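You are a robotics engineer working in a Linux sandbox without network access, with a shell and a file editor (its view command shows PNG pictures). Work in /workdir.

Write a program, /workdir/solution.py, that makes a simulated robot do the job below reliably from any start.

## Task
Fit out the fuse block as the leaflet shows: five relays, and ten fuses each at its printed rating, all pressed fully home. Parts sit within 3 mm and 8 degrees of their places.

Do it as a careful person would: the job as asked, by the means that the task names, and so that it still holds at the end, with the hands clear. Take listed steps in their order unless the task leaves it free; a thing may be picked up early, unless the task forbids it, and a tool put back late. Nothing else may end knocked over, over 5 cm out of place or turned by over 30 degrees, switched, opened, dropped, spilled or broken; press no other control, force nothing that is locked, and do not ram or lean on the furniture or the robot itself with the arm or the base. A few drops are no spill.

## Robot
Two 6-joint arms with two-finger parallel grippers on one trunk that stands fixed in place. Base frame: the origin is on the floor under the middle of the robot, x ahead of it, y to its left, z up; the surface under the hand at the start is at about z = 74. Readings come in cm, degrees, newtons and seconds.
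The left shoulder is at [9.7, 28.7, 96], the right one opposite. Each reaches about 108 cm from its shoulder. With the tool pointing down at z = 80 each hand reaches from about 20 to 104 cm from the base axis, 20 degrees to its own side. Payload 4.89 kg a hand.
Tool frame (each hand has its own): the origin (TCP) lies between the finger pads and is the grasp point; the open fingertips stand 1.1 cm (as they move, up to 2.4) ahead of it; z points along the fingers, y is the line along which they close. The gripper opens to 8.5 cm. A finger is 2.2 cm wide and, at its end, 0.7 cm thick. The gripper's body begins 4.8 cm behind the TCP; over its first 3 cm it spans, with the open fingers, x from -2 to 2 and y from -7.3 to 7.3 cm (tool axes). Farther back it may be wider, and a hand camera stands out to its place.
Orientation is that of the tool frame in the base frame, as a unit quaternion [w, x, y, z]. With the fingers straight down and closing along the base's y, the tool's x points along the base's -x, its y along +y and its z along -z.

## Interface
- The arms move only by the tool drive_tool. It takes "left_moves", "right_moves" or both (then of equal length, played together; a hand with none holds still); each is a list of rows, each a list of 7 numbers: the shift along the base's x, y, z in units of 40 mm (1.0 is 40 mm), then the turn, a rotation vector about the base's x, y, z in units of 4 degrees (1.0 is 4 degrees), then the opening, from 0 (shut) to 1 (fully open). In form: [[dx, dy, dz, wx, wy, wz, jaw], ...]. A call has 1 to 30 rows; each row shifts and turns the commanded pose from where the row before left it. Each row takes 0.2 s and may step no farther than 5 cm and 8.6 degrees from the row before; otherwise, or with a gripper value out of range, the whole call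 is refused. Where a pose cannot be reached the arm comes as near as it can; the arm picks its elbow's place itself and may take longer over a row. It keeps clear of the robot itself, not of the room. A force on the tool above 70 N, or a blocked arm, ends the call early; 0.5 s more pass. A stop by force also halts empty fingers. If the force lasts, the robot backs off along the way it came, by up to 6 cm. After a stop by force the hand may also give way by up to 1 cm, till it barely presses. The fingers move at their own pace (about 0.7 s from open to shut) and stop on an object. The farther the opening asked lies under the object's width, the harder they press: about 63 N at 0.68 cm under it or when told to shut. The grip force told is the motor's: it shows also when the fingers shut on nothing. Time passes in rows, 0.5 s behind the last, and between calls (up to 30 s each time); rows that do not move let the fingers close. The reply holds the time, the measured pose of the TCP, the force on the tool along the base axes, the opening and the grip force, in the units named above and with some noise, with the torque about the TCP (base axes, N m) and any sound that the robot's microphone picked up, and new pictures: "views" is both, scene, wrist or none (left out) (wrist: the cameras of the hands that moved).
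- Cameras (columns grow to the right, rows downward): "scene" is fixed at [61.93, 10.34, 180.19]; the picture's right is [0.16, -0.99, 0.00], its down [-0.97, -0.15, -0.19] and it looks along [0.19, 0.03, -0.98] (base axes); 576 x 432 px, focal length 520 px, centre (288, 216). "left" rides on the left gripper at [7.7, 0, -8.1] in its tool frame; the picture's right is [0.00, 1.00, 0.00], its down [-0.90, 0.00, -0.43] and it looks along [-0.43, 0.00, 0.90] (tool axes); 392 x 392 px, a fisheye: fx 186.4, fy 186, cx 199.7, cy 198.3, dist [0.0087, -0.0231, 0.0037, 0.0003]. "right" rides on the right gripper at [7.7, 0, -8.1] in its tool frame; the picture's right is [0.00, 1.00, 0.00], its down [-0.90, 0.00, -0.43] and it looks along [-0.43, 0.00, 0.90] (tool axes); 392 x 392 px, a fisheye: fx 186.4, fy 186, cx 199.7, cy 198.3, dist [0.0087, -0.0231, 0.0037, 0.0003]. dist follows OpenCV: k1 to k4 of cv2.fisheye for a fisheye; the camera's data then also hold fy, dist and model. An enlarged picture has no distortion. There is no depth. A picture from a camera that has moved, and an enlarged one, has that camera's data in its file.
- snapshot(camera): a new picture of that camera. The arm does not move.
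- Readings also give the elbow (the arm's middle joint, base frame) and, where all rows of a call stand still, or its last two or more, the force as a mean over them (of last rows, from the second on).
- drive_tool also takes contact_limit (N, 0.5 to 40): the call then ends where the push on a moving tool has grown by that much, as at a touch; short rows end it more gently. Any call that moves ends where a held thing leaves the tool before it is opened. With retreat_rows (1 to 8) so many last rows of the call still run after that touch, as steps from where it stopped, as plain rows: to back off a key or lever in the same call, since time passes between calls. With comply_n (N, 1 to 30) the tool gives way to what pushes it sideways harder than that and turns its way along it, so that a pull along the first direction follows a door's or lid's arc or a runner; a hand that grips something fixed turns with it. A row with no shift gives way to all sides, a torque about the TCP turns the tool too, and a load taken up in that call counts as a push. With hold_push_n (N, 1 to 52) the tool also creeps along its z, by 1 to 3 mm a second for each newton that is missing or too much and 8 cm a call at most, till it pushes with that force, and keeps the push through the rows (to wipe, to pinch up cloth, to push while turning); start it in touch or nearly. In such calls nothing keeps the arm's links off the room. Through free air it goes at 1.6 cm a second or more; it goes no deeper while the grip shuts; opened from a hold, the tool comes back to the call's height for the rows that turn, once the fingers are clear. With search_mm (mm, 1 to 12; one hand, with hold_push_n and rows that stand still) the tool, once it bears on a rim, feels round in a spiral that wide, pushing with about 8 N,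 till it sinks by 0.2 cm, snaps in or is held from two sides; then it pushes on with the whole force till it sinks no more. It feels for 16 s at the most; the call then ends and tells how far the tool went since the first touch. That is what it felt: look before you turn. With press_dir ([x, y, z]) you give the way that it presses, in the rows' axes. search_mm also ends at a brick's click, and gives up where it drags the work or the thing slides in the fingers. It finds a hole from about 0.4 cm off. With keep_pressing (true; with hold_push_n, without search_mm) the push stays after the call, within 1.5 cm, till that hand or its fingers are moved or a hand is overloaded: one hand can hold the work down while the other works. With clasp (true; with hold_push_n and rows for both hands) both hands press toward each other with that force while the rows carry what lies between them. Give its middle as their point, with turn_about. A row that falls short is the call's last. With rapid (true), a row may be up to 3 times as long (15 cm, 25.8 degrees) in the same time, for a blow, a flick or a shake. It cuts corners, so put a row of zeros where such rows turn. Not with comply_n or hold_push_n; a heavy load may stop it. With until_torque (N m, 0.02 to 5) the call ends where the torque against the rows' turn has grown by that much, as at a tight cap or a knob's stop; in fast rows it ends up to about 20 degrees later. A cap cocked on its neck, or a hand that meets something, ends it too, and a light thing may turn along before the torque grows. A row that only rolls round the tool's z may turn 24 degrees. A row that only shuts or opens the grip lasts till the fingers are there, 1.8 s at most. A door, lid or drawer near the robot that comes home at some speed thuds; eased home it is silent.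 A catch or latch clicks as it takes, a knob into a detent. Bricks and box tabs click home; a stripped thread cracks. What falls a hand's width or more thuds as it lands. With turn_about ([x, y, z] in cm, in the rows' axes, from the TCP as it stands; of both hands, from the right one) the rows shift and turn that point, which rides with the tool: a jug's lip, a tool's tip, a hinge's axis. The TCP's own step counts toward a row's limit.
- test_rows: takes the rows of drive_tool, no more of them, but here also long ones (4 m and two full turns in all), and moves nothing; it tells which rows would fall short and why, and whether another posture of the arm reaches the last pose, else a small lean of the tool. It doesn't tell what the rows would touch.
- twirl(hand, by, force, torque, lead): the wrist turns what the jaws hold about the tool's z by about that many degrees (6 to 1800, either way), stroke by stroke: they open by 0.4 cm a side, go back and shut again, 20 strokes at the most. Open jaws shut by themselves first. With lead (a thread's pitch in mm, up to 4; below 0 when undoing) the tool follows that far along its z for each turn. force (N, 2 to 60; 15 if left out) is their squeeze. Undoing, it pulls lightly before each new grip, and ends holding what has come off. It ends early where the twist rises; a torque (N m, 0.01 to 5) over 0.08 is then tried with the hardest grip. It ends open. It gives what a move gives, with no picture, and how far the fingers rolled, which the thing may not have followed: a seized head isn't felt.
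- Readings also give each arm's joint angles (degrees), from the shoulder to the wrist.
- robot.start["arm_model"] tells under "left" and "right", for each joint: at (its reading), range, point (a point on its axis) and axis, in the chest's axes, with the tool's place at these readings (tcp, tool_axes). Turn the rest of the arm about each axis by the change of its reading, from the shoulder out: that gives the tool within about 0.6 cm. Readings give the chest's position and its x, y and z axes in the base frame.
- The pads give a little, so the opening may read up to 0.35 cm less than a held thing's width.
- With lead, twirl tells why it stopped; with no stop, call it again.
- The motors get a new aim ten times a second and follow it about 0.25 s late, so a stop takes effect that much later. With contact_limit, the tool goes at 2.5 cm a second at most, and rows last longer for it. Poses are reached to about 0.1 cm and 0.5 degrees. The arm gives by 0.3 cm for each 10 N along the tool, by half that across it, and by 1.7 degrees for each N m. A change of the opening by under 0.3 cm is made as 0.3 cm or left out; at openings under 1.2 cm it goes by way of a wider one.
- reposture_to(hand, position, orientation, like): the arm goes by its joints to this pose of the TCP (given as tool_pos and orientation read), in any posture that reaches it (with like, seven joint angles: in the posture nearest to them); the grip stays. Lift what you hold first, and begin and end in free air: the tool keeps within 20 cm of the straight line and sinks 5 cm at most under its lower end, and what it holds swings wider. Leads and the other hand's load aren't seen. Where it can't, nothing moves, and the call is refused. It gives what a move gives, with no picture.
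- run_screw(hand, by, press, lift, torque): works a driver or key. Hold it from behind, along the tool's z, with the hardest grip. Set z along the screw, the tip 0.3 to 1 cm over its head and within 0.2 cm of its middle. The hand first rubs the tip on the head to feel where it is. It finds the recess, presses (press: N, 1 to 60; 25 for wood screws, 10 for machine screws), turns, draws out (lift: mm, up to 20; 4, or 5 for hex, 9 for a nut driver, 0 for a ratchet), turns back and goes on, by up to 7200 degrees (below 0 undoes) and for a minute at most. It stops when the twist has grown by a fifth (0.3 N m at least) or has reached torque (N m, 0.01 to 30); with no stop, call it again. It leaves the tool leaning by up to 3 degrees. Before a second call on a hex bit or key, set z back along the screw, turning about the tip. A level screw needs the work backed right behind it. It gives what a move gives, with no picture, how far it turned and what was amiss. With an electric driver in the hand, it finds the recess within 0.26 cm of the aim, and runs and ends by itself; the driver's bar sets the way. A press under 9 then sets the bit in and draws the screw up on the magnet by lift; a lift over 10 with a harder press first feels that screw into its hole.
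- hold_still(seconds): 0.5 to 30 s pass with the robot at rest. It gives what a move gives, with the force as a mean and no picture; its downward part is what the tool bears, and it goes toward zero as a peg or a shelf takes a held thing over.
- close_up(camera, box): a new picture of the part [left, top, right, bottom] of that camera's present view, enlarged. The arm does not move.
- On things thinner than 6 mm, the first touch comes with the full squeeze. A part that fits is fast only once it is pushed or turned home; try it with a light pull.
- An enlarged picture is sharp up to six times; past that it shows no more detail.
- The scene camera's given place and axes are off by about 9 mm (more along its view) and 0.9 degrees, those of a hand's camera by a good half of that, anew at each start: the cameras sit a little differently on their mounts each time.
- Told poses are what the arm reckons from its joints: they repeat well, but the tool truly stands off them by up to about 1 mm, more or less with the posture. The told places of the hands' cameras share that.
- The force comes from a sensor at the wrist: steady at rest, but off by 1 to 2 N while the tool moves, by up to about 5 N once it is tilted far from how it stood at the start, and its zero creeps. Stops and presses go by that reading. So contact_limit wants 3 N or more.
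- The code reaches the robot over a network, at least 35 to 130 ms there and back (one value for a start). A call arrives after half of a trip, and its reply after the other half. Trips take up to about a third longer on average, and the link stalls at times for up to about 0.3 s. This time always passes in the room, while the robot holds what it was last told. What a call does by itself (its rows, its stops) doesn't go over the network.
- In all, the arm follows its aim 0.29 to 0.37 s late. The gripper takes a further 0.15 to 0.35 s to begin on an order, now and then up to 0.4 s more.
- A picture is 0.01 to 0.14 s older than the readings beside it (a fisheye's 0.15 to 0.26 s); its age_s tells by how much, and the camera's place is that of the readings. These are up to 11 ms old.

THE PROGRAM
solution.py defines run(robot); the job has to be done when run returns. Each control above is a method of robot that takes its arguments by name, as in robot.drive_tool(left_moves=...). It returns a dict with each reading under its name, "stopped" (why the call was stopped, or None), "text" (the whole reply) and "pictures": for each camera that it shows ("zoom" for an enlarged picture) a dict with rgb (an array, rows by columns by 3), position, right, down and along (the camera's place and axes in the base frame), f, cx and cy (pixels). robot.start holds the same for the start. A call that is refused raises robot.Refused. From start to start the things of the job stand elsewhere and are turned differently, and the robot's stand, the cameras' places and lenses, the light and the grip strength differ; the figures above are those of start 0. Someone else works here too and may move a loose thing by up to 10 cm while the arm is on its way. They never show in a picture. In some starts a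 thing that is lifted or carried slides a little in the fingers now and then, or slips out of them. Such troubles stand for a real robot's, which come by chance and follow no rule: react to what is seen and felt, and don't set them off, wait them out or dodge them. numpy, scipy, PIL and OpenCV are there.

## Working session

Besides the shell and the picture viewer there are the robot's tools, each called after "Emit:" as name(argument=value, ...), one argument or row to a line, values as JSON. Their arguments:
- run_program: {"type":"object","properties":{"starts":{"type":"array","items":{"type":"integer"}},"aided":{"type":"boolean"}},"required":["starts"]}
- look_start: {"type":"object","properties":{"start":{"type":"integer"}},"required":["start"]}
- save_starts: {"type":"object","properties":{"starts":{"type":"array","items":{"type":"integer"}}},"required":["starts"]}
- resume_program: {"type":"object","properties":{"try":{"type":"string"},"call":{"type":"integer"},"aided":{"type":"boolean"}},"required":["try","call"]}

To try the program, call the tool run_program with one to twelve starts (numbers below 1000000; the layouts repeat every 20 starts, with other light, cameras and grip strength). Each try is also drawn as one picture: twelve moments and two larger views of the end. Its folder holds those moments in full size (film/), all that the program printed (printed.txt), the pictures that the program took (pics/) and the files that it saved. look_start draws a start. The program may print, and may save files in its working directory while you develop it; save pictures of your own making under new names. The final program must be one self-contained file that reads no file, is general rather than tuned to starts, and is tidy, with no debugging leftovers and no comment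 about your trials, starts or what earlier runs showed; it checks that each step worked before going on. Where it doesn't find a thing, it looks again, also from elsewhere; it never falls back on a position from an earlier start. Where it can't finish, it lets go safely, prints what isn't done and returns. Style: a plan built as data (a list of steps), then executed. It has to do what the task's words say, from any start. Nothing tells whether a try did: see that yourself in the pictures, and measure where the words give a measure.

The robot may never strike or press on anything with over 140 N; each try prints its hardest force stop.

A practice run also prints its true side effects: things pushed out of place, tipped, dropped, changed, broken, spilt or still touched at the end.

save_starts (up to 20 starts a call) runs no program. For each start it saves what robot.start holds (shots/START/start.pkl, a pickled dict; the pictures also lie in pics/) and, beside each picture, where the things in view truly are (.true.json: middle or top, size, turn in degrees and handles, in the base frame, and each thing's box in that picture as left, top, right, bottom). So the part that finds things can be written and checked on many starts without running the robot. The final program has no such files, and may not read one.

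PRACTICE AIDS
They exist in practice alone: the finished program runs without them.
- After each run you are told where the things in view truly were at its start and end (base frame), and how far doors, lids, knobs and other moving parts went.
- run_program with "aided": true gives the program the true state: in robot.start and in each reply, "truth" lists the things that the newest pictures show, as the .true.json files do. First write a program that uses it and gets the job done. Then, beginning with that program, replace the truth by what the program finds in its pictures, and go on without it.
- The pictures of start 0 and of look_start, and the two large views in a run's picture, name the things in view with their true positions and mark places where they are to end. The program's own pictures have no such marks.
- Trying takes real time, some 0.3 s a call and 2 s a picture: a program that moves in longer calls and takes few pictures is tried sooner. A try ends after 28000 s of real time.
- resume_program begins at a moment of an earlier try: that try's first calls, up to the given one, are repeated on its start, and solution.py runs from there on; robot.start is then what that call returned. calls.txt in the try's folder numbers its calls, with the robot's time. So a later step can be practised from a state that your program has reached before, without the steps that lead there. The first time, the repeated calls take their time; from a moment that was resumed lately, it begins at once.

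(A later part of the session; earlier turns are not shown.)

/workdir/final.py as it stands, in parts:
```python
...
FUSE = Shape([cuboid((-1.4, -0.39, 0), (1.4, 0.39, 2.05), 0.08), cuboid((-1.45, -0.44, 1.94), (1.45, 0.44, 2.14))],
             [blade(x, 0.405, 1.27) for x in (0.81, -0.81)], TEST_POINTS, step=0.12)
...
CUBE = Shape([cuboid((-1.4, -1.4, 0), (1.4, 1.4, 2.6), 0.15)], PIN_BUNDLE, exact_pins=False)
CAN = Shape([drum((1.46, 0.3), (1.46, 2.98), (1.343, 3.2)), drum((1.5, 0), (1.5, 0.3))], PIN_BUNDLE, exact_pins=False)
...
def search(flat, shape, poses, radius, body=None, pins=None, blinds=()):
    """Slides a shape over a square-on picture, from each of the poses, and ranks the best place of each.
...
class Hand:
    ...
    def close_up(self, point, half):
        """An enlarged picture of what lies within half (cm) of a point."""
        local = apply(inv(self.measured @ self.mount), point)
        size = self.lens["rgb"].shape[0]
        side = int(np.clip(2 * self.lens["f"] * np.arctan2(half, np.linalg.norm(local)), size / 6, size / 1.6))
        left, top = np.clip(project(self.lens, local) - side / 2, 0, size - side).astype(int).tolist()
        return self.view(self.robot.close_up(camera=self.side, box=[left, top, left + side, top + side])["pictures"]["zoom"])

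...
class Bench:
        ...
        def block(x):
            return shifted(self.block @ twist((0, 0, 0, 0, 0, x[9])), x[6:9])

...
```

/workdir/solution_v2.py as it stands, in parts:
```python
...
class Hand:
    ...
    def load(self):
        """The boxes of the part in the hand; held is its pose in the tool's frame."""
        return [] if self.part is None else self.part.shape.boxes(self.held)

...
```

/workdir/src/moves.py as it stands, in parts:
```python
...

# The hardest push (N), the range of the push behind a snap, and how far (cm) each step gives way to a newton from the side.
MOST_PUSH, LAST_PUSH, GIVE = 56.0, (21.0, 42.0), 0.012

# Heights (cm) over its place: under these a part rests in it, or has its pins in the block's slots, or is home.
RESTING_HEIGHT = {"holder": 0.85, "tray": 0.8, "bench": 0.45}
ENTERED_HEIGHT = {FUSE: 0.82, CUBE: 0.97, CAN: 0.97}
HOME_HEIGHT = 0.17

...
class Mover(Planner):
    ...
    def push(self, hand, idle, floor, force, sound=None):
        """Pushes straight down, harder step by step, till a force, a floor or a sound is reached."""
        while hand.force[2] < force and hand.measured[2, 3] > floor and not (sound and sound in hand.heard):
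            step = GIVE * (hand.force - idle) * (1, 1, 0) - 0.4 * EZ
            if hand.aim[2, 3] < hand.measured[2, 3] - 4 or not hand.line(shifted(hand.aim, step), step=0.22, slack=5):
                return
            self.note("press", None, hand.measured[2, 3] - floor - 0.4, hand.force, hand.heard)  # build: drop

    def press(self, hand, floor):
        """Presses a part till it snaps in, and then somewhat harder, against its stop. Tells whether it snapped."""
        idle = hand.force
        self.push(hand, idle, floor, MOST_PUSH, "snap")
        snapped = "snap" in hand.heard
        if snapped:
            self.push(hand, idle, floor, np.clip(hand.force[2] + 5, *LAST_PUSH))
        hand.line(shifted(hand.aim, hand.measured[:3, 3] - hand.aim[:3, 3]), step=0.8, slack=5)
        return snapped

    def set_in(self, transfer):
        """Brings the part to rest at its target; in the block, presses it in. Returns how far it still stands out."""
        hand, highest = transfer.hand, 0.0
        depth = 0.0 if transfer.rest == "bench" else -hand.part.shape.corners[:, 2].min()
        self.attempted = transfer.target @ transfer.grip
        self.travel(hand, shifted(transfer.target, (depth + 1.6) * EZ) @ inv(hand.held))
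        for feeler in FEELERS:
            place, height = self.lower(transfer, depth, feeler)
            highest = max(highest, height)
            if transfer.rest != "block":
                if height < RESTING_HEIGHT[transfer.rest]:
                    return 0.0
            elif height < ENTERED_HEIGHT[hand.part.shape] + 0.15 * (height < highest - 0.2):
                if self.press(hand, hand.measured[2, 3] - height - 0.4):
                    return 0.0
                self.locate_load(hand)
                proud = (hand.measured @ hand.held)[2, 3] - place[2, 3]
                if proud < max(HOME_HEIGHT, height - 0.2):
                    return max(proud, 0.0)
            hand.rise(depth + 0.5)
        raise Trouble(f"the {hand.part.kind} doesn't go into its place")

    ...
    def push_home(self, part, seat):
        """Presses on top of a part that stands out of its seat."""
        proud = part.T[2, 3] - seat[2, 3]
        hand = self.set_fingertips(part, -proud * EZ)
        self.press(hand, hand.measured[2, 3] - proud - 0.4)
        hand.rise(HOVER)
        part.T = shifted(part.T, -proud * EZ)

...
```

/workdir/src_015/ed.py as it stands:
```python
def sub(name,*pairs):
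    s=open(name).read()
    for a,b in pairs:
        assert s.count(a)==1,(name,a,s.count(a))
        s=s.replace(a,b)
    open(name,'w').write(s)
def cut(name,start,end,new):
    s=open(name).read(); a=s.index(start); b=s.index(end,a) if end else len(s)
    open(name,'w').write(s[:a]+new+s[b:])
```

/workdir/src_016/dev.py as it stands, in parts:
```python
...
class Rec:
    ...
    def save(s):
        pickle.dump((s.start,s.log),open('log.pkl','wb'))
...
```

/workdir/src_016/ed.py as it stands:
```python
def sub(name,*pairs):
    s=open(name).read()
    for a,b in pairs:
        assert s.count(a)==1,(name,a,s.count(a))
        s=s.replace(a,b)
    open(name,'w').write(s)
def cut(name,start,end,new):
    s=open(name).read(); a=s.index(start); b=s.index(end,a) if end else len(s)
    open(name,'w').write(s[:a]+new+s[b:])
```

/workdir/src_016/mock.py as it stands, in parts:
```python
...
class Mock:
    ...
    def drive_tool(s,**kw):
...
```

View /workdir/v/b.png

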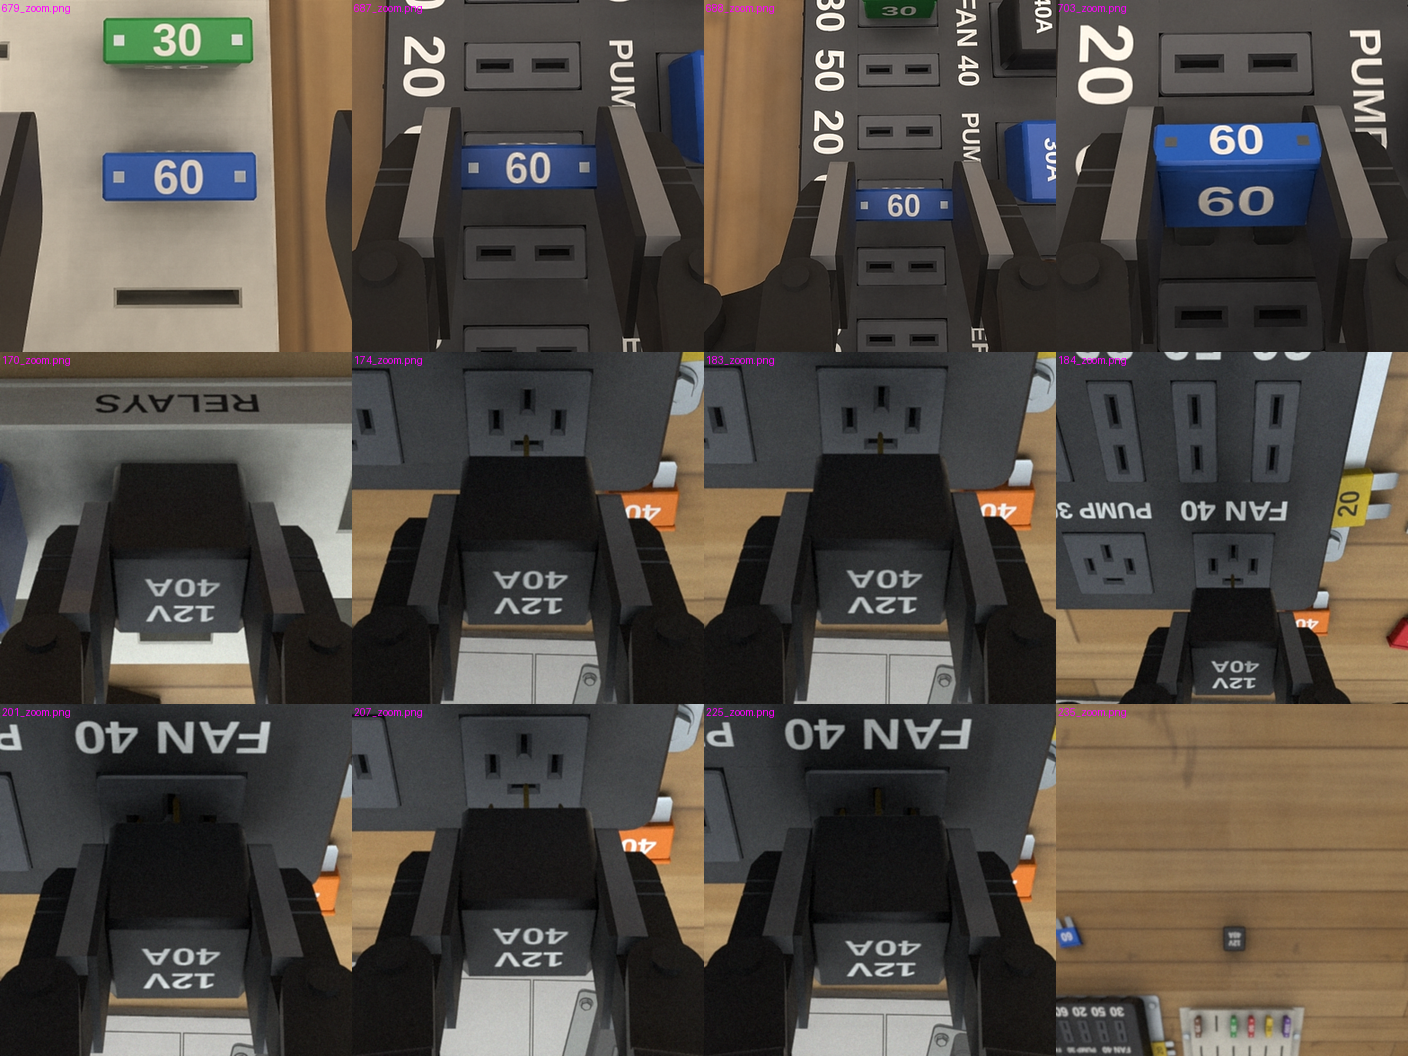

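```bash
cd /workdir; cat > solution.py <<'E'
import numpy as np
from PIL import Image
def run(robot):
    s=robot.start; side='left' if s['left_width']<5 else 'right'
    print(side,s[side+'_tool_pos'],s[side+'_orientation'],s[side+'_force'],s[side+'_width'])
    ims=[]
    for k in range(6):
        r=robot.close_up(camera=side,box=[135,185,265,315]); ims.append(r['pictures']['zoom']['rgb'])
        if k in (0,3): print([ {a:b for a,b in t.items() if a!='box'} for t in r.get('truth',[]) if np.linalg.norm(np.subtract(t.get('middle',(0,0,0)),s[side+'_tool_pos']))<4])
        r=robot.drive_tool(**{side+'_moves':[[0,0,-.05,0,0,0,0]]*2}); print(r[side+'_tool_pos'],r[side+'_force'],r.get('heard'))
    Image.fromarray(np.concatenate(ims,1).astype(np.uint8)).save('strip.png')
E
cp solution.py probe_press.py
```

```text
(no output)
```

Emit:
resume_program(
  try="019_start404",
  call=636,
  aided=true,
)

```text
start 404: the program ran to its end; ended at 1090 s after 12 calls; force stops 0; side effects: fp fuse8 is still touched; picture: runs/021_start404/film.png
truly, at the start (base frame, cm): green fuse middle [74.0, 35.5, 76.2], turned -90.0 degrees; red fuse middle [56.3, 28.9, 74.4], turned -179.0 degrees; yellow fuse middle [86.4, 25.0, 74.4], turned 113.0 degrees; blue fuse middle [50.0, 27.7, 74.4], turned 90.0 degrees; orange fuse middle [76.9, 50.1, 74.4], turned -170.0 degrees; yellow fuse middle [60.6, 39.0, 74.4], turned -115.0 degrees; green fuse middle [69.0, 32.9, 76.2], turned -90.0 degrees; orange fuse middle [79.9, 16.8, 74.4], turned -87.0 degrees; blue fuse middle [74.0, 32.9, 76.2], turned -90.0 degrees; red fuse middle [81.4, 39.0, 74.4], turned 129.0 degrees; black relay middle [90.7, -28.0, 75.4], turned -16.0 degrees; blue relay middle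 [71.3, -34.6, 75.8], turned -115.0 degrees; round flasher relay middle [78.4, -19.2, 75.5], turned 69.0 degrees; grey relay middle [61.1, -13.7, 75.4], turned -141.0 degrees; black relay middle [60.1, -26.6, 75.4], turned -78.0 degrees; purple fuse middle [69.0, 40.7, 76.2], turned -90.0 degrees
truly, at the end (base frame, cm): green fuse middle [74.0, 35.5, 76.2], turned -90.0 degrees; red fuse middle [56.3, 28.9, 74.4], turned -179.0 degrees; yellow fuse middle [86.4, 25.0, 74.4], turned 113.0 degrees; blue fuse middle [50.0, 27.7, 74.4], turned 90.0 degrees; orange fuse middle [76.9, 50.1, 74.4], turned -170.0 degrees; yellow fuse middle [60.6, 39.0, 74.4], turned -115.0 degrees; green fuse middle [69.3, 16.7, 78.9], turned -90.0 degrees; orange fuse middle [79.9, 16.8, 74.4], turned -87.0 degrees; blue fuse middle [69.3, 8.9, 79.8], turned -90.0 degrees; red fuse middle [81.4, 39.0, 74.4], turned 129.0 degrees; black relay middle [74.9, -5.4, 79.2], turned -90.0 degrees; blue relay middle [74.9, 10.2, 79.2], turned -90.0 degrees; round flasher relay middle [74.9, 5.0, 79.5], turned -90.0 degrees; grey relay middle [74.9, -0.2, 79.2], turned -90.0 degrees; black relay middle [74.9, 15.4, 79.2], turned -90.0 degrees; brown fuse middle [69.0, 27.7, 76.2], turned -90.0 degrees
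left [39.79, 63.97, 106.92] [-0.001, 0.001, 1.0, 0.002] [0.3, -0.4, -0.3] 0.0
[]
[39.8, 63.97, 106.54] [0.5, -0.2, 0.3] None
[39.79, 63.98, 106.13] [0.3, -0.2, 0.7] None
[39.8, 63.96, 105.78] [0.0, -0.5, 0.5] None
[]
[39.81, 63.99, 105.34] [0.0, -0.4, 0.5] None
[39.8, 63.99, 104.96] [0.0, 0.1, 0.4] None
[39.82, 63.99, 104.55] [0.6, 0.1, 1.1] None
```

```bash
cd /workdir; sed -i "s/side='left' if s\['left_width'\]<5/side='left' if 0.5<s['left_width']<5/; s/range(6)/range(8)/; s/-.05,0/-.04,0/" solution.py; cp solution.py probe_press.py
```

```text
(no output)
```

Emit:
resume_program(
  try="019_start404",
  call=636,
  aided=true,
)

```text
start 404: the program ran to its end; ended at 1092 s after 16 calls; force stops 0; side effects: fp fuse8 is still touched; picture: runs/022_start404/film.png
truly, at the start (base frame, cm): green fuse middle [74.0, 35.5, 76.2], turned -90.0 degrees; red fuse middle [56.3, 28.9, 74.4], turned -179.0 degrees; yellow fuse middle [86.4, 25.0, 74.4], turned 113.0 degrees; blue fuse middle [50.0, 27.7, 74.4], turned 90.0 degrees; orange fuse middle [76.9, 50.1, 74.4], turned -170.0 degrees; yellow fuse middle [60.6, 39.0, 74.4], turned -115.0 degrees; green fuse middle [69.0, 32.9, 76.2], turned -90.0 degrees; orange fuse middle [79.9, 16.8, 74.4], turned -87.0 degrees; blue fuse middle [74.0, 32.9, 76.2], turned -90.0 degrees; red fuse middle [81.4, 39.0, 74.4], turned 129.0 degrees; black relay middle [90.7, -28.0, 75.4], turned -16.0 degrees; blue relay middle [71.3, -34.6, 75.8], turned -115.0 degrees; round flasher relay middle [78.4, -19.2, 75.5], turned 69.0 degrees; grey relay middle [61.1, -13.7, 75.4], turned -141.0 degrees; black relay middle [60.1, -26.6, 75.4], turned -78.0 degrees; purple fuse middle [69.0, 40.7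, 76.2], turned -90.0 degrees
truly, at the end (base frame, cm): green fuse middle [74.0, 35.5, 76.2], turned -90.0 degrees; red fuse middle [56.3, 28.9, 74.4], turned -179.0 degrees; yellow fuse middle [86.4, 25.0, 74.4], turned 113.0 degrees; blue fuse middle [50.0, 27.7, 74.4], turned 90.0 degrees; orange fuse middle [76.9, 50.1, 74.4], turned -170.0 degrees; yellow fuse middle [60.6, 39.0, 74.4], turned -115.0 degrees; green fuse middle [69.3, 16.7, 78.9], turned -90.0 degrees; orange fuse middle [79.9, 16.8, 74.4], turned -87.0 degrees; blue fuse middle [69.3, 8.9, 78.8], turned -90.0 degrees; red fuse middle [81.4, 39.0, 74.4], turned 129.0 degrees; black relay middle [74.9, -5.4, 79.2], turned -90.0 degrees; blue relay middle [74.9, 10.2, 79.2], turned -90.0 degrees; round flasher relay middle [74.9, 5.0, 79.5], turned -90.0 degrees; grey relay middle [74.9, -0.2, 79.2], turned -90.0 degrees; black relay middle [74.9, 15.4, 79.2], turned -90.0 degrees; brown fuse middle [69.0, 27.7, 76.2], turned -90.0 degrees
right [69.32, 8.14, 82.93] [-0.216, 0.678, 0.671, 0.211] [-0.6, 1.7, 0.6] 2.92
[]
[69.33, 8.13, 82.97] [-1.8, 1.1, 7.2] None
[69.31, 8.11, 82.88] [-3.2, 0.8, 10.5] None
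[69.32, 8.11, 82.6] [-3.6, 1.5, 12.6] None
[]
[69.32, 8.11, 82.55] [-4.6, 1.0, 17.1] None
[69.31, 8.09, 82.48] [-5.7, 0.8, 21.5] None
[69.31, 8.06, 82.39] [-6.7, 0.5, 27.0] None
[69.31, 8.13, 81.98] [-6.9, 1.2, 24.9] snap
[69.3, 8.12, 81.97] [-8.0, 0.0, 31.4] None
```

```bash
cd /workdir; cat > solution.py <<'E'
import numpy as np
from PIL import Image
def run(robot):
    s=robot.start; side='left' if 0.5<s['left_width']<5 else 'right'
    print(side,s[side+'_tool_pos'],s[side+'_orientation'],s[side+'_force'],s[side+'_torque'],s[side+'_width'],s.get('heard'),s.get('stopped'))
    ims=[]
    for k in range(3):
        r=robot.close_up(camera=side,box=[135,185,265,315]); ims.append(r['pictures']['zoom']['rgb'])
        r=robot.drive_tool(**{side+'_moves':[[0,0,-.05*k,0,0,0,0]]*2}); print(r[side+'_tool_pos'],r[side+'_force'],r[side+'_torque'],r.get('heard'),r['stopped'])
    Image.fromarray(np.concatenate(ims,1).astype(np.uint8)).save('strip.png')
E
```

```text
(no output)
```

Emit:
resume_program(
  try="019_start404",
  call=643,
)

```text
start 404: the program ran to its end; ended at 1094 s after 6 calls; force stops 0; side effects: fp fuse8 is still touched; picture: runs/023_start404/film.png
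truly, at the start (base frame, cm): green fuse middle [74.0, 35.5, 76.2], turned -90.0 degrees; red fuse middle [56.3, 28.9, 74.4], turned -179.0 degrees; yellow fuse middle [86.4, 25.0, 74.4], turned 113.0 degrees; blue fuse middle [50.0, 27.7, 74.4], turned 90.0 degrees; orange fuse middle [76.9, 50.1, 74.4], turned -170.0 degrees; yellow fuse middle [60.6, 39.0, 74.4], turned -115.0 degrees; green fuse middle [69.0, 32.9, 76.2], turned -90.0 degrees; orange fuse middle [79.9, 16.8, 74.4], turned -87.0 degrees; blue fuse middle [74.0, 32.9, 76.2], turned -90.0 degrees; red fuse middle [81.4, 39.0, 74.4], turned 129.0 degrees; black relay middle [90.7, -28.0, 75.4], turned -16.0 degrees; blue relay middle [71.3, -34.6, 75.8], turned -115.0 degrees; round flasher relay middle [78.4, -19.2, 75.5], turned 69.0 degrees; grey relay middle [61.1, -13.7, 75.4], turned -141.0 degrees; black relay middle [60.1, -26.6, 75.4], turned -78.0 degrees; purple fuse middle [69.0, 40.7, 76.2], turned -90.0 degrees
truly, at the end (base frame, cm): green fuse middle [74.0, 35.5, 76.2], turned -90.0 degrees; red fuse middle [56.3, 28.9, 74.4], turned -179.0 degrees; yellow fuse middle [86.4, 25.0, 74.4], turned 113.0 degrees; blue fuse middle [50.0, 27.7, 74.4], turned 90.0 degrees; orange fuse middle [76.9, 50.1, 74.4], turned -170.0 degrees; yellow fuse middle [60.6, 39.0, 74.4], turned -115.0 degrees; green fuse middle [69.3, 16.7, 78.9], turned -90.0 degrees; orange fuse middle [79.9, 16.8, 74.4], turned -87.0 degrees; blue fuse middle [69.3, 8.9, 78.8], turned -90.0 degrees; red fuse middle [81.4, 39.0, 74.4], turned 129.0 degrees; black relay middle [74.9, -5.4, 79.2], turned -90.0 degrees; blue relay middle [74.9, 10.2, 79.2], turned -90.0 degrees; round flasher relay middle [74.9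, 5.0, 79.5], turned -90.0 degrees; grey relay middle [74.9, -0.2, 79.2], turned -90.0 degrees; black relay middle [74.9, 15.4, 79.2], turned -90.0 degrees; brown fuse middle [69.0, 27.7, 76.2], turned -90.0 degrees
right [69.29, 8.1, 82.0] [-0.219, 0.673, 0.671, 0.221] [-3.7, -1.6, 34.4] [-0.11, 0.07, -0.01] 2.92 None None
[69.29, 8.1, 82.0] [-3.4, -1.5, 34.2] [-0.06, 0.09, 0.01] None None
[69.27, 8.1, 81.71] [-3.3, -0.7, 37.9] [-0.06, 0.08, 0.04] None None
[69.28, 8.14, 80.97] [-2.0, -0.2, 37.7] [-0.02, 0.21, 0.05] None None
```

```bash
cd /workdir; cat > solution.py <<'E'
def run(robot):
    s=robot.start; side='left' if 0.5<s['left_width']<5 else 'right'
    print(side,s[side+'_tool_pos'],s[side+'_orientation'],s[side+'_force'],s[side+'_torque'],s[side+'_width'],s.get('heard'),s.get('stopped'))
    print([l for l in s.get('text','').split('\n') if 'stop' in l or 'heard' in l], list(s)[:8])
E
```

```text
(no output)
```

Emit:
resume_program(
  try="019_start404",
  call=644,
)

```text
start 404: the program ran to its end; ended at 1091 s after 0 calls; force stops 0; side effects: fp fuse8 is still touched; picture: runs/024_start404/film.png
truly, at the start (base frame, cm): green fuse middle [74.0, 35.5, 76.2], turned -90.0 degrees; red fuse middle [56.3, 28.9, 74.4], turned -179.0 degrees; yellow fuse middle [86.4, 25.0, 74.4], turned 113.0 degrees; blue fuse middle [50.0, 27.7, 74.4], turned 90.0 degrees; orange fuse middle [76.9, 50.1, 74.4], turned -170.0 degrees; yellow fuse middle [60.6, 39.0, 74.4], turned -115.0 degrees; green fuse middle [69.0, 32.9, 76.2], turned -90.0 degrees; orange fuse middle [79.9, 16.8, 74.4], turned -87.0 degrees; blue fuse middle [74.0, 32.9, 76.2], turned -90.0 degrees; red fuse middle [81.4, 39.0, 74.4], turned 129.0 degrees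; black relay middle [90.7, -28.0, 75.4], turned -16.0 degrees; blue relay middle [71.3, -34.6, 75.8], turned -115.0 degrees; round flasher relay middle [78.4, -19.2, 75.5], turned 69.0 degrees; grey relay middle [61.1, -13.7, 75.4], turned -141.0 degrees; black relay middle [60.1, -26.6, 75.4], turned -78.0 degrees; purple fuse middle [69.0, 40.7, 76.2], turned -90.0 degrees
truly, at the end (base frame, cm): green fuse middle [74.0, 35.5, 76.2], turned -90.0 degrees; red fuse middle [56.3, 28.9, 74.4], turned -179.0 degrees; yellow fuse middle [86.4, 25.0, 74.4], turned 113.0 degrees; blue fuse middle [50.0, 27.7, 74.4], turned 90.0 degrees; orange fuse middle [76.9, 50.1, 74.4], turned -170.0 degrees; yellow fuse middle [60.6, 39.0, 74.4], turned -115.0 degrees; green fuse middle [69.3, 16.7, 78.9], turned -90.0 degrees; orange fuse middle [79.9, 16.8, 74.4], turned -87.0 degrees; blue fuse middle [69.3, 8.9, 78.8], turned -90.0 degrees; red fuse middle [81.4, 39.0, 74.4], turned 129.0 degrees; black relay middle [74.9, -5.4, 79.2], turned -90.0 degrees; blue relay middle [74.9, 10.2, 79.2], turned -90.0 degrees; round flasher relay middle [74.9, 5.0, 79.5], turned -90.0 degrees; grey relay middle [74.9, -0.2, 79.2], turned -90.0 degrees; black relay middle [74.9, 15.4, 79.2], turned -90.0 degrees; brown fuse middle [69.0, 27.7, 76.2], turned -90.0 degrees
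right [69.29, 8.13, 81.74] [-0.219, 0.673, 0.671, 0.222] [-4.3, -2.0, 39.0] [-0.03, 0.02, -0.01] 2.92 None None
[] ['stopped', 'text', 'clock', 'left_tool_pos', 'left_orientation', 'left_force', 'left_torque', 'left_width']
```

Emit:
resume_program(
  try="019_start404",
  call=645,
)

```text
start 404: the program ran to its end; ended at 1092 s after 0 calls; force stops 0; side effects: fp fuse8 is still touched; picture: runs/025_start404/film.png
truly, at the start (base frame, cm): green fuse middle [74.0, 35.5, 76.2], turned -90.0 degrees; red fuse middle [56.3, 28.9, 74.4], turned -179.0 degrees; yellow fuse middle [86.4, 25.0, 74.4], turned 113.0 degrees; blue fuse middle [50.0, 27.7, 74.4], turned 90.0 degrees; orange fuse middle [76.9, 50.1, 74.4], turned -170.0 degrees; yellow fuse middle [60.6, 39.0, 74.4], turned -115.0 degrees; green fuse middle [69.0, 32.9, 76.2], turned -90.0 degrees; orange fuse middle [79.9, 16.8, 74.4], turned -87.0 degrees; blue fuse middle [74.0, 32.9, 76.2], turned -90.0 degrees; red fuse middle [81.4, 39.0, 74.4], turned 129.0 degrees; black relay middle [90.7, -28.0, 75.4], turned -16.0 degrees; blue relay middle [71.3, -34.6, 75.8], turned -115.0 degrees; round flasher relay middle [78.4, -19.2, 75.5], turned 69.0 degrees; grey relay middle [61.1, -13.7, 75.4], turned -141.0 degrees; black relay middle [60.1, -26.6, 75.4], turned -78.0 degrees; purple fuse middle [69.0, 40.7, 76.2], turned -90.0 degrees
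truly, at the end (base frame, cm): green fuse middle [74.0, 35.5, 76.2], turned -90.0 degrees; red fuse middle [56.3, 28.9, 74.4], turned -179.0 degrees; yellow fuse middle [86.4, 25.0, 74.4], turned 113.0 degrees; blue fuse middle [50.0, 27.7, 74.4], turned 90.0 degrees; orange fuse middle [76.9, 50.1, 74.4], turned -170.0 degrees; yellow fuse middle [60.6, 39.0, 74.4], turned -115.0 degrees; green fuse middle [69.3, 16.7, 78.9], turned -90.0 degrees; orange fuse middle [79.9, 16.8, 74.4], turned -87.0 degrees; blue fuse middle [69.3, 8.9, 78.8], turned -90.0 degrees; red fuse middle [81.4, 39.0, 74.4], turned 129.0 degrees; black relay middle [74.9, -5.4, 79.2], turned -90.0 degrees; blue relay middle [74.9, 10.2, 79.2], turned -90.0 degrees; round flasher relay middle [74.9, 5.0, 79.5], turned -90.0 degrees; grey relay middle [74.9, -0.2, 79.2], turned -90.0 degrees; black relay middle [74.9, 15.4, 79.2], turned -90.0 degrees; brown fuse middle [69.0, 27.7, 76.2], turned -90.0 degrees
right [69.3, 8.11, 81.74] [-0.219, 0.673, 0.671, 0.222] [-4.3, -2.1, 39.0] [-0.04, 0.01, -0.02] 2.92 None None
[] ['stopped', 'text', 'clock', 'left_tool_pos', 'left_orientation', 'left_force', 'left_mean force', 'left_torque']
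```

```bash
cd /workdir; cp solution_v2.py solution.py; for n in 687 703; do python -c "
import json; d=json.load(open('runs/019_start404/pics/${n}_zoom.json')); print({k:v for k,v in d.items()})"; done; ls runs/025_start404 runs/025_start404/pics runs/023_start404/pics; python - <<'E'
import json,glob
for r in ('022','023','025'):
    for f in sorted(glob.glob(f'runs/{r}_start404/pics/*.json'))[:5]:
        d=json.load(open(f)); print(f,d.get('position') if isinstance(d,dict) else None)
E
sed -n '590p;636p;643,646p' runs/019_start404/calls.txt; head -3 runs/022_start404/calls.txt
```

```text
{'position': [69.24, 9.58, 96.08], 'right': [1.0, -0.001, -0.0068], 'down': [-0.0021, -0.9854, -0.1703], 'along': [-0.0065, 0.1703, -0.9854], 'f': 664.0, 'cx': 169.3, 'cy': 23.0, 'age_s': 0.196}
{'position': [69.02, 9.78, 92.14], 'right': [1.0, -0.0033, 0.0012], 'down': [-0.003, -0.9831, -0.1828], 'along': [0.0018, 0.1828, -0.9831], 'f': 679.4, 'cx': 168.9, 'cy': 19.8, 'age_s': 0.211}
runs/023_start404/pics:
705_zoom.json
705_zoom.png
707_zoom.json
707_zoom.png
709_zoom.json
709_zoom.png

runs/025_start404:
calls.txt
film
film.png
printed.txt
solution.py
runs/022_start404/pics/697_zoom.json [69.34, 9.66, 94.15]
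runs/022_start404/pics/699_zoom.json [69.32, 9.62, 94.17]
runs/022_start404/pics/701_zoom.json [69.33, 9.59, 94.08]
runs/022_start404/pics/703_zoom.json [69.32, 9.57, 93.82]
runs/022_start404/pics/705_zoom.json [69.3, 9.54, 93.76]
runs/023_start404/pics/705_zoom.json [69.14, 9.41, 93.21]
runs/023_start404/pics/707_zoom.json [69.14, 9.41, 93.21]
runs/023_start404/pics/709_zoom.json [69.14, 9.41, 92.96]
590 1012.0 s drive_tool
636 1082.3 s drive_tool
643 1090.4 s drive_tool
644 1091.8 s drive_tool
645 1092.7 s drive_tool
646 1092.8 s close_up
1 3.1 s drive_tool
2 6.1 s drive_tool
3 7.3 s drive_toolls: cannot access 'runs/025_start404/pics': No such file or directory
```

```bash
cd /workdir; python - <<'E'
import glob,re,numpy as np
F={'fuse':[],'relay':[]}; H={'fuse':[],'relay':[]}; nos=[]
for f in sorted(glob.glob('runs/01[2-6]_*/log.txt')):
    kind=None;h=None
    for l in open(f):
        if 'TRANSFER' in l: kind='fuse' if 'fuse' in l else 'relay'
        m=re.search(r'lower block.*h=([-\d.]+)',l)
        if m: h=float(m[1])
        m=re.search(r'press h=([-\d.]+) F\[.*, ([-\d.]+)\] ?(\w*)',l)
        if m and kind:
            if m[3]=='snap': F[kind].append(float(m[2])); H[kind].append(h)
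            else: nos.append((f[5:17],kind,h,m[1],m[2]))
for k in F: print(k,len(F[k]),np.percentile(F[k],[0,10,50,90,97,99,100]).round(1),np.percentile(H[k],[0,10,50,90,97,99,100]).round(2))
for n in nos: print(n)
E
```

```text
fuse 369 [ 2.9 12.2 15.5 21.3 24.4 31.7 45.5] [0.05 0.35 0.46 0.55 0.6  0.63 0.79]
relay 172 [ 3.9 21.3 29.  36.8 39.7 48.9 54.5] [0.48 0.56 0.7  0.83 0.87 0.93 0.96]
('012_start102', 'relay', 0.75, '0.07', '39.6')
('012_start102', 'relay', 0.79, '0.11', '40.7')
('012_start103', 'fuse', 0.94, '0.08', '57.7')
('013_start105', 'relay', 0.55, '0.39', '57.8')
('013_start106', 'relay', 0.82, '0.49', '63.6')
('013_start106', 'fuse', 0.37, '0.48', '60.6')
('013_start106', 'relay', 0.8, '0.48', '56.0')
('013_start109', 'relay', 0.57, '0.39', '60.8')
('013_start116', 'relay', 0.83, '0.41', '59.8')
('013_start119', 'relay', 0.61, '0.38', '59.1')
('015_start209', 'relay', 0.85, '-0.04', '57.5')
```

```bash
cd /workdir; python - <<'E'
import sys; sys.path.insert(0,'src')
from ed import *
sub('src/moves.py',('''# The hardest push (N), the range of the push behind a snap, and how far (cm) each step gives way to a newton from the side.
MOST_PUSH, LAST_PUSH, GIVE = 56.0, (21.0, 42.0), 0.012''',
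'''# Pushes (N): the hardest on a part that is gripped, and on one under the fingertips; the one behind a snap.
GRIP_PUSH, TIP_PUSH, LAST_PUSH = {FUSE: 30, CUBE: 46, CAN: 46}, {FUSE: 44, CUBE: 56, CAN: 56}, 21

# How far (cm) each step of a push gives way to a newton from the side.
GIVE = 0.012'''),
('''# Heights (cm) over its place: under these a part rests in it, or has its pins in the block's slots, or is home.''',
 '''# Heights (cm) over its place: under these a part rests in it, has its pins in the block's slots, stands firm there, is home.'''),
('''HOME_HEIGHT = 0.17''','''FIRM_HEIGHT, HOME_HEIGHT = 0.55, 0.17'''),
('{FUSE: 0.82,','{FUSE: 0.78,'),
('def press(self, hand, floor):','def press(self, hand, floor, force):'),
('''till it snaps in, and then somewhat harder, against its stop.''','''till it snaps in, and then on against its stop.'''),
('floor, MOST_PUSH, "snap")','floor, force, "snap")'),
('self.push(hand, idle, floor, np.clip(hand.force[2] + 5, *LAST_PUSH))','self.push(hand, idle, hand.measured[2, 3] - 0.25, LAST_PUSH)'),
('self.press(hand, hand.measured[2, 3] - height - 0.4)','self.press(hand, hand.measured[2, 3] - height - 0.4, GRIP_PUSH[hand.part.shape])'),
('self.press(hand, hand.measured[2, 3] - proud - 0.4)','self.press(hand, hand.measured[2, 3] - proud - 0.4, TIP_PUSH[part.shape])'),
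('max(HOME_HEIGHT, height - 0.2)','max(FIRM_HEIGHT, height - 0.2)'))
E
python build.py; cp final.py solution.py; cp final.py solution_v3.py; diff solution_v2.py solution_v3.py | grep '^>'
```

```text
unused ['run'] twice ['LABELS', 'boxes']
2086 lines; 0 over 130; note 0
> # Pushes (N): the hardest on a part that is gripped, and on one under the fingertips; the one behind a snap.
> GRIP_PUSH, TIP_PUSH, LAST_PUSH = {FUSE: 30, CUBE: 46, CAN: 46}, {FUSE: 44, CUBE: 56, CAN: 56}, 21
> # How far (cm) each step of a push gives way to a newton from the side.
> GIVE = 0.012
> 
> # Heights (cm) over its place: under these a part rests in it, has its pins in the block's slots, stands firm there, is home.
> ENTERED_HEIGHT = {FUSE: 0.78, CUBE: 0.97, CAN: 0.97}
> FIRM_HEIGHT, HOME_HEIGHT = 0.55, 0.17
>     def press(self, hand, floor, force):
>         """Presses a part till it snaps in, and then on against its stop. Tells whether it snapped."""
>         self.push(hand, idle, floor, force, "snap")
>             self.push(hand, idle, hand.measured[2, 3] - 0.25, LAST_PUSH)
>                 if self.press(hand, hand.measured[2, 3] - height - 0.4, GRIP_PUSH[hand.part.shape]):
>                 if proud < max(FIRM_HEIGHT, height - 0.2):
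>         self.press(hand, hand.measured[2, 3] - proud - 0.4, TIP_PUSH[part.shape])
```

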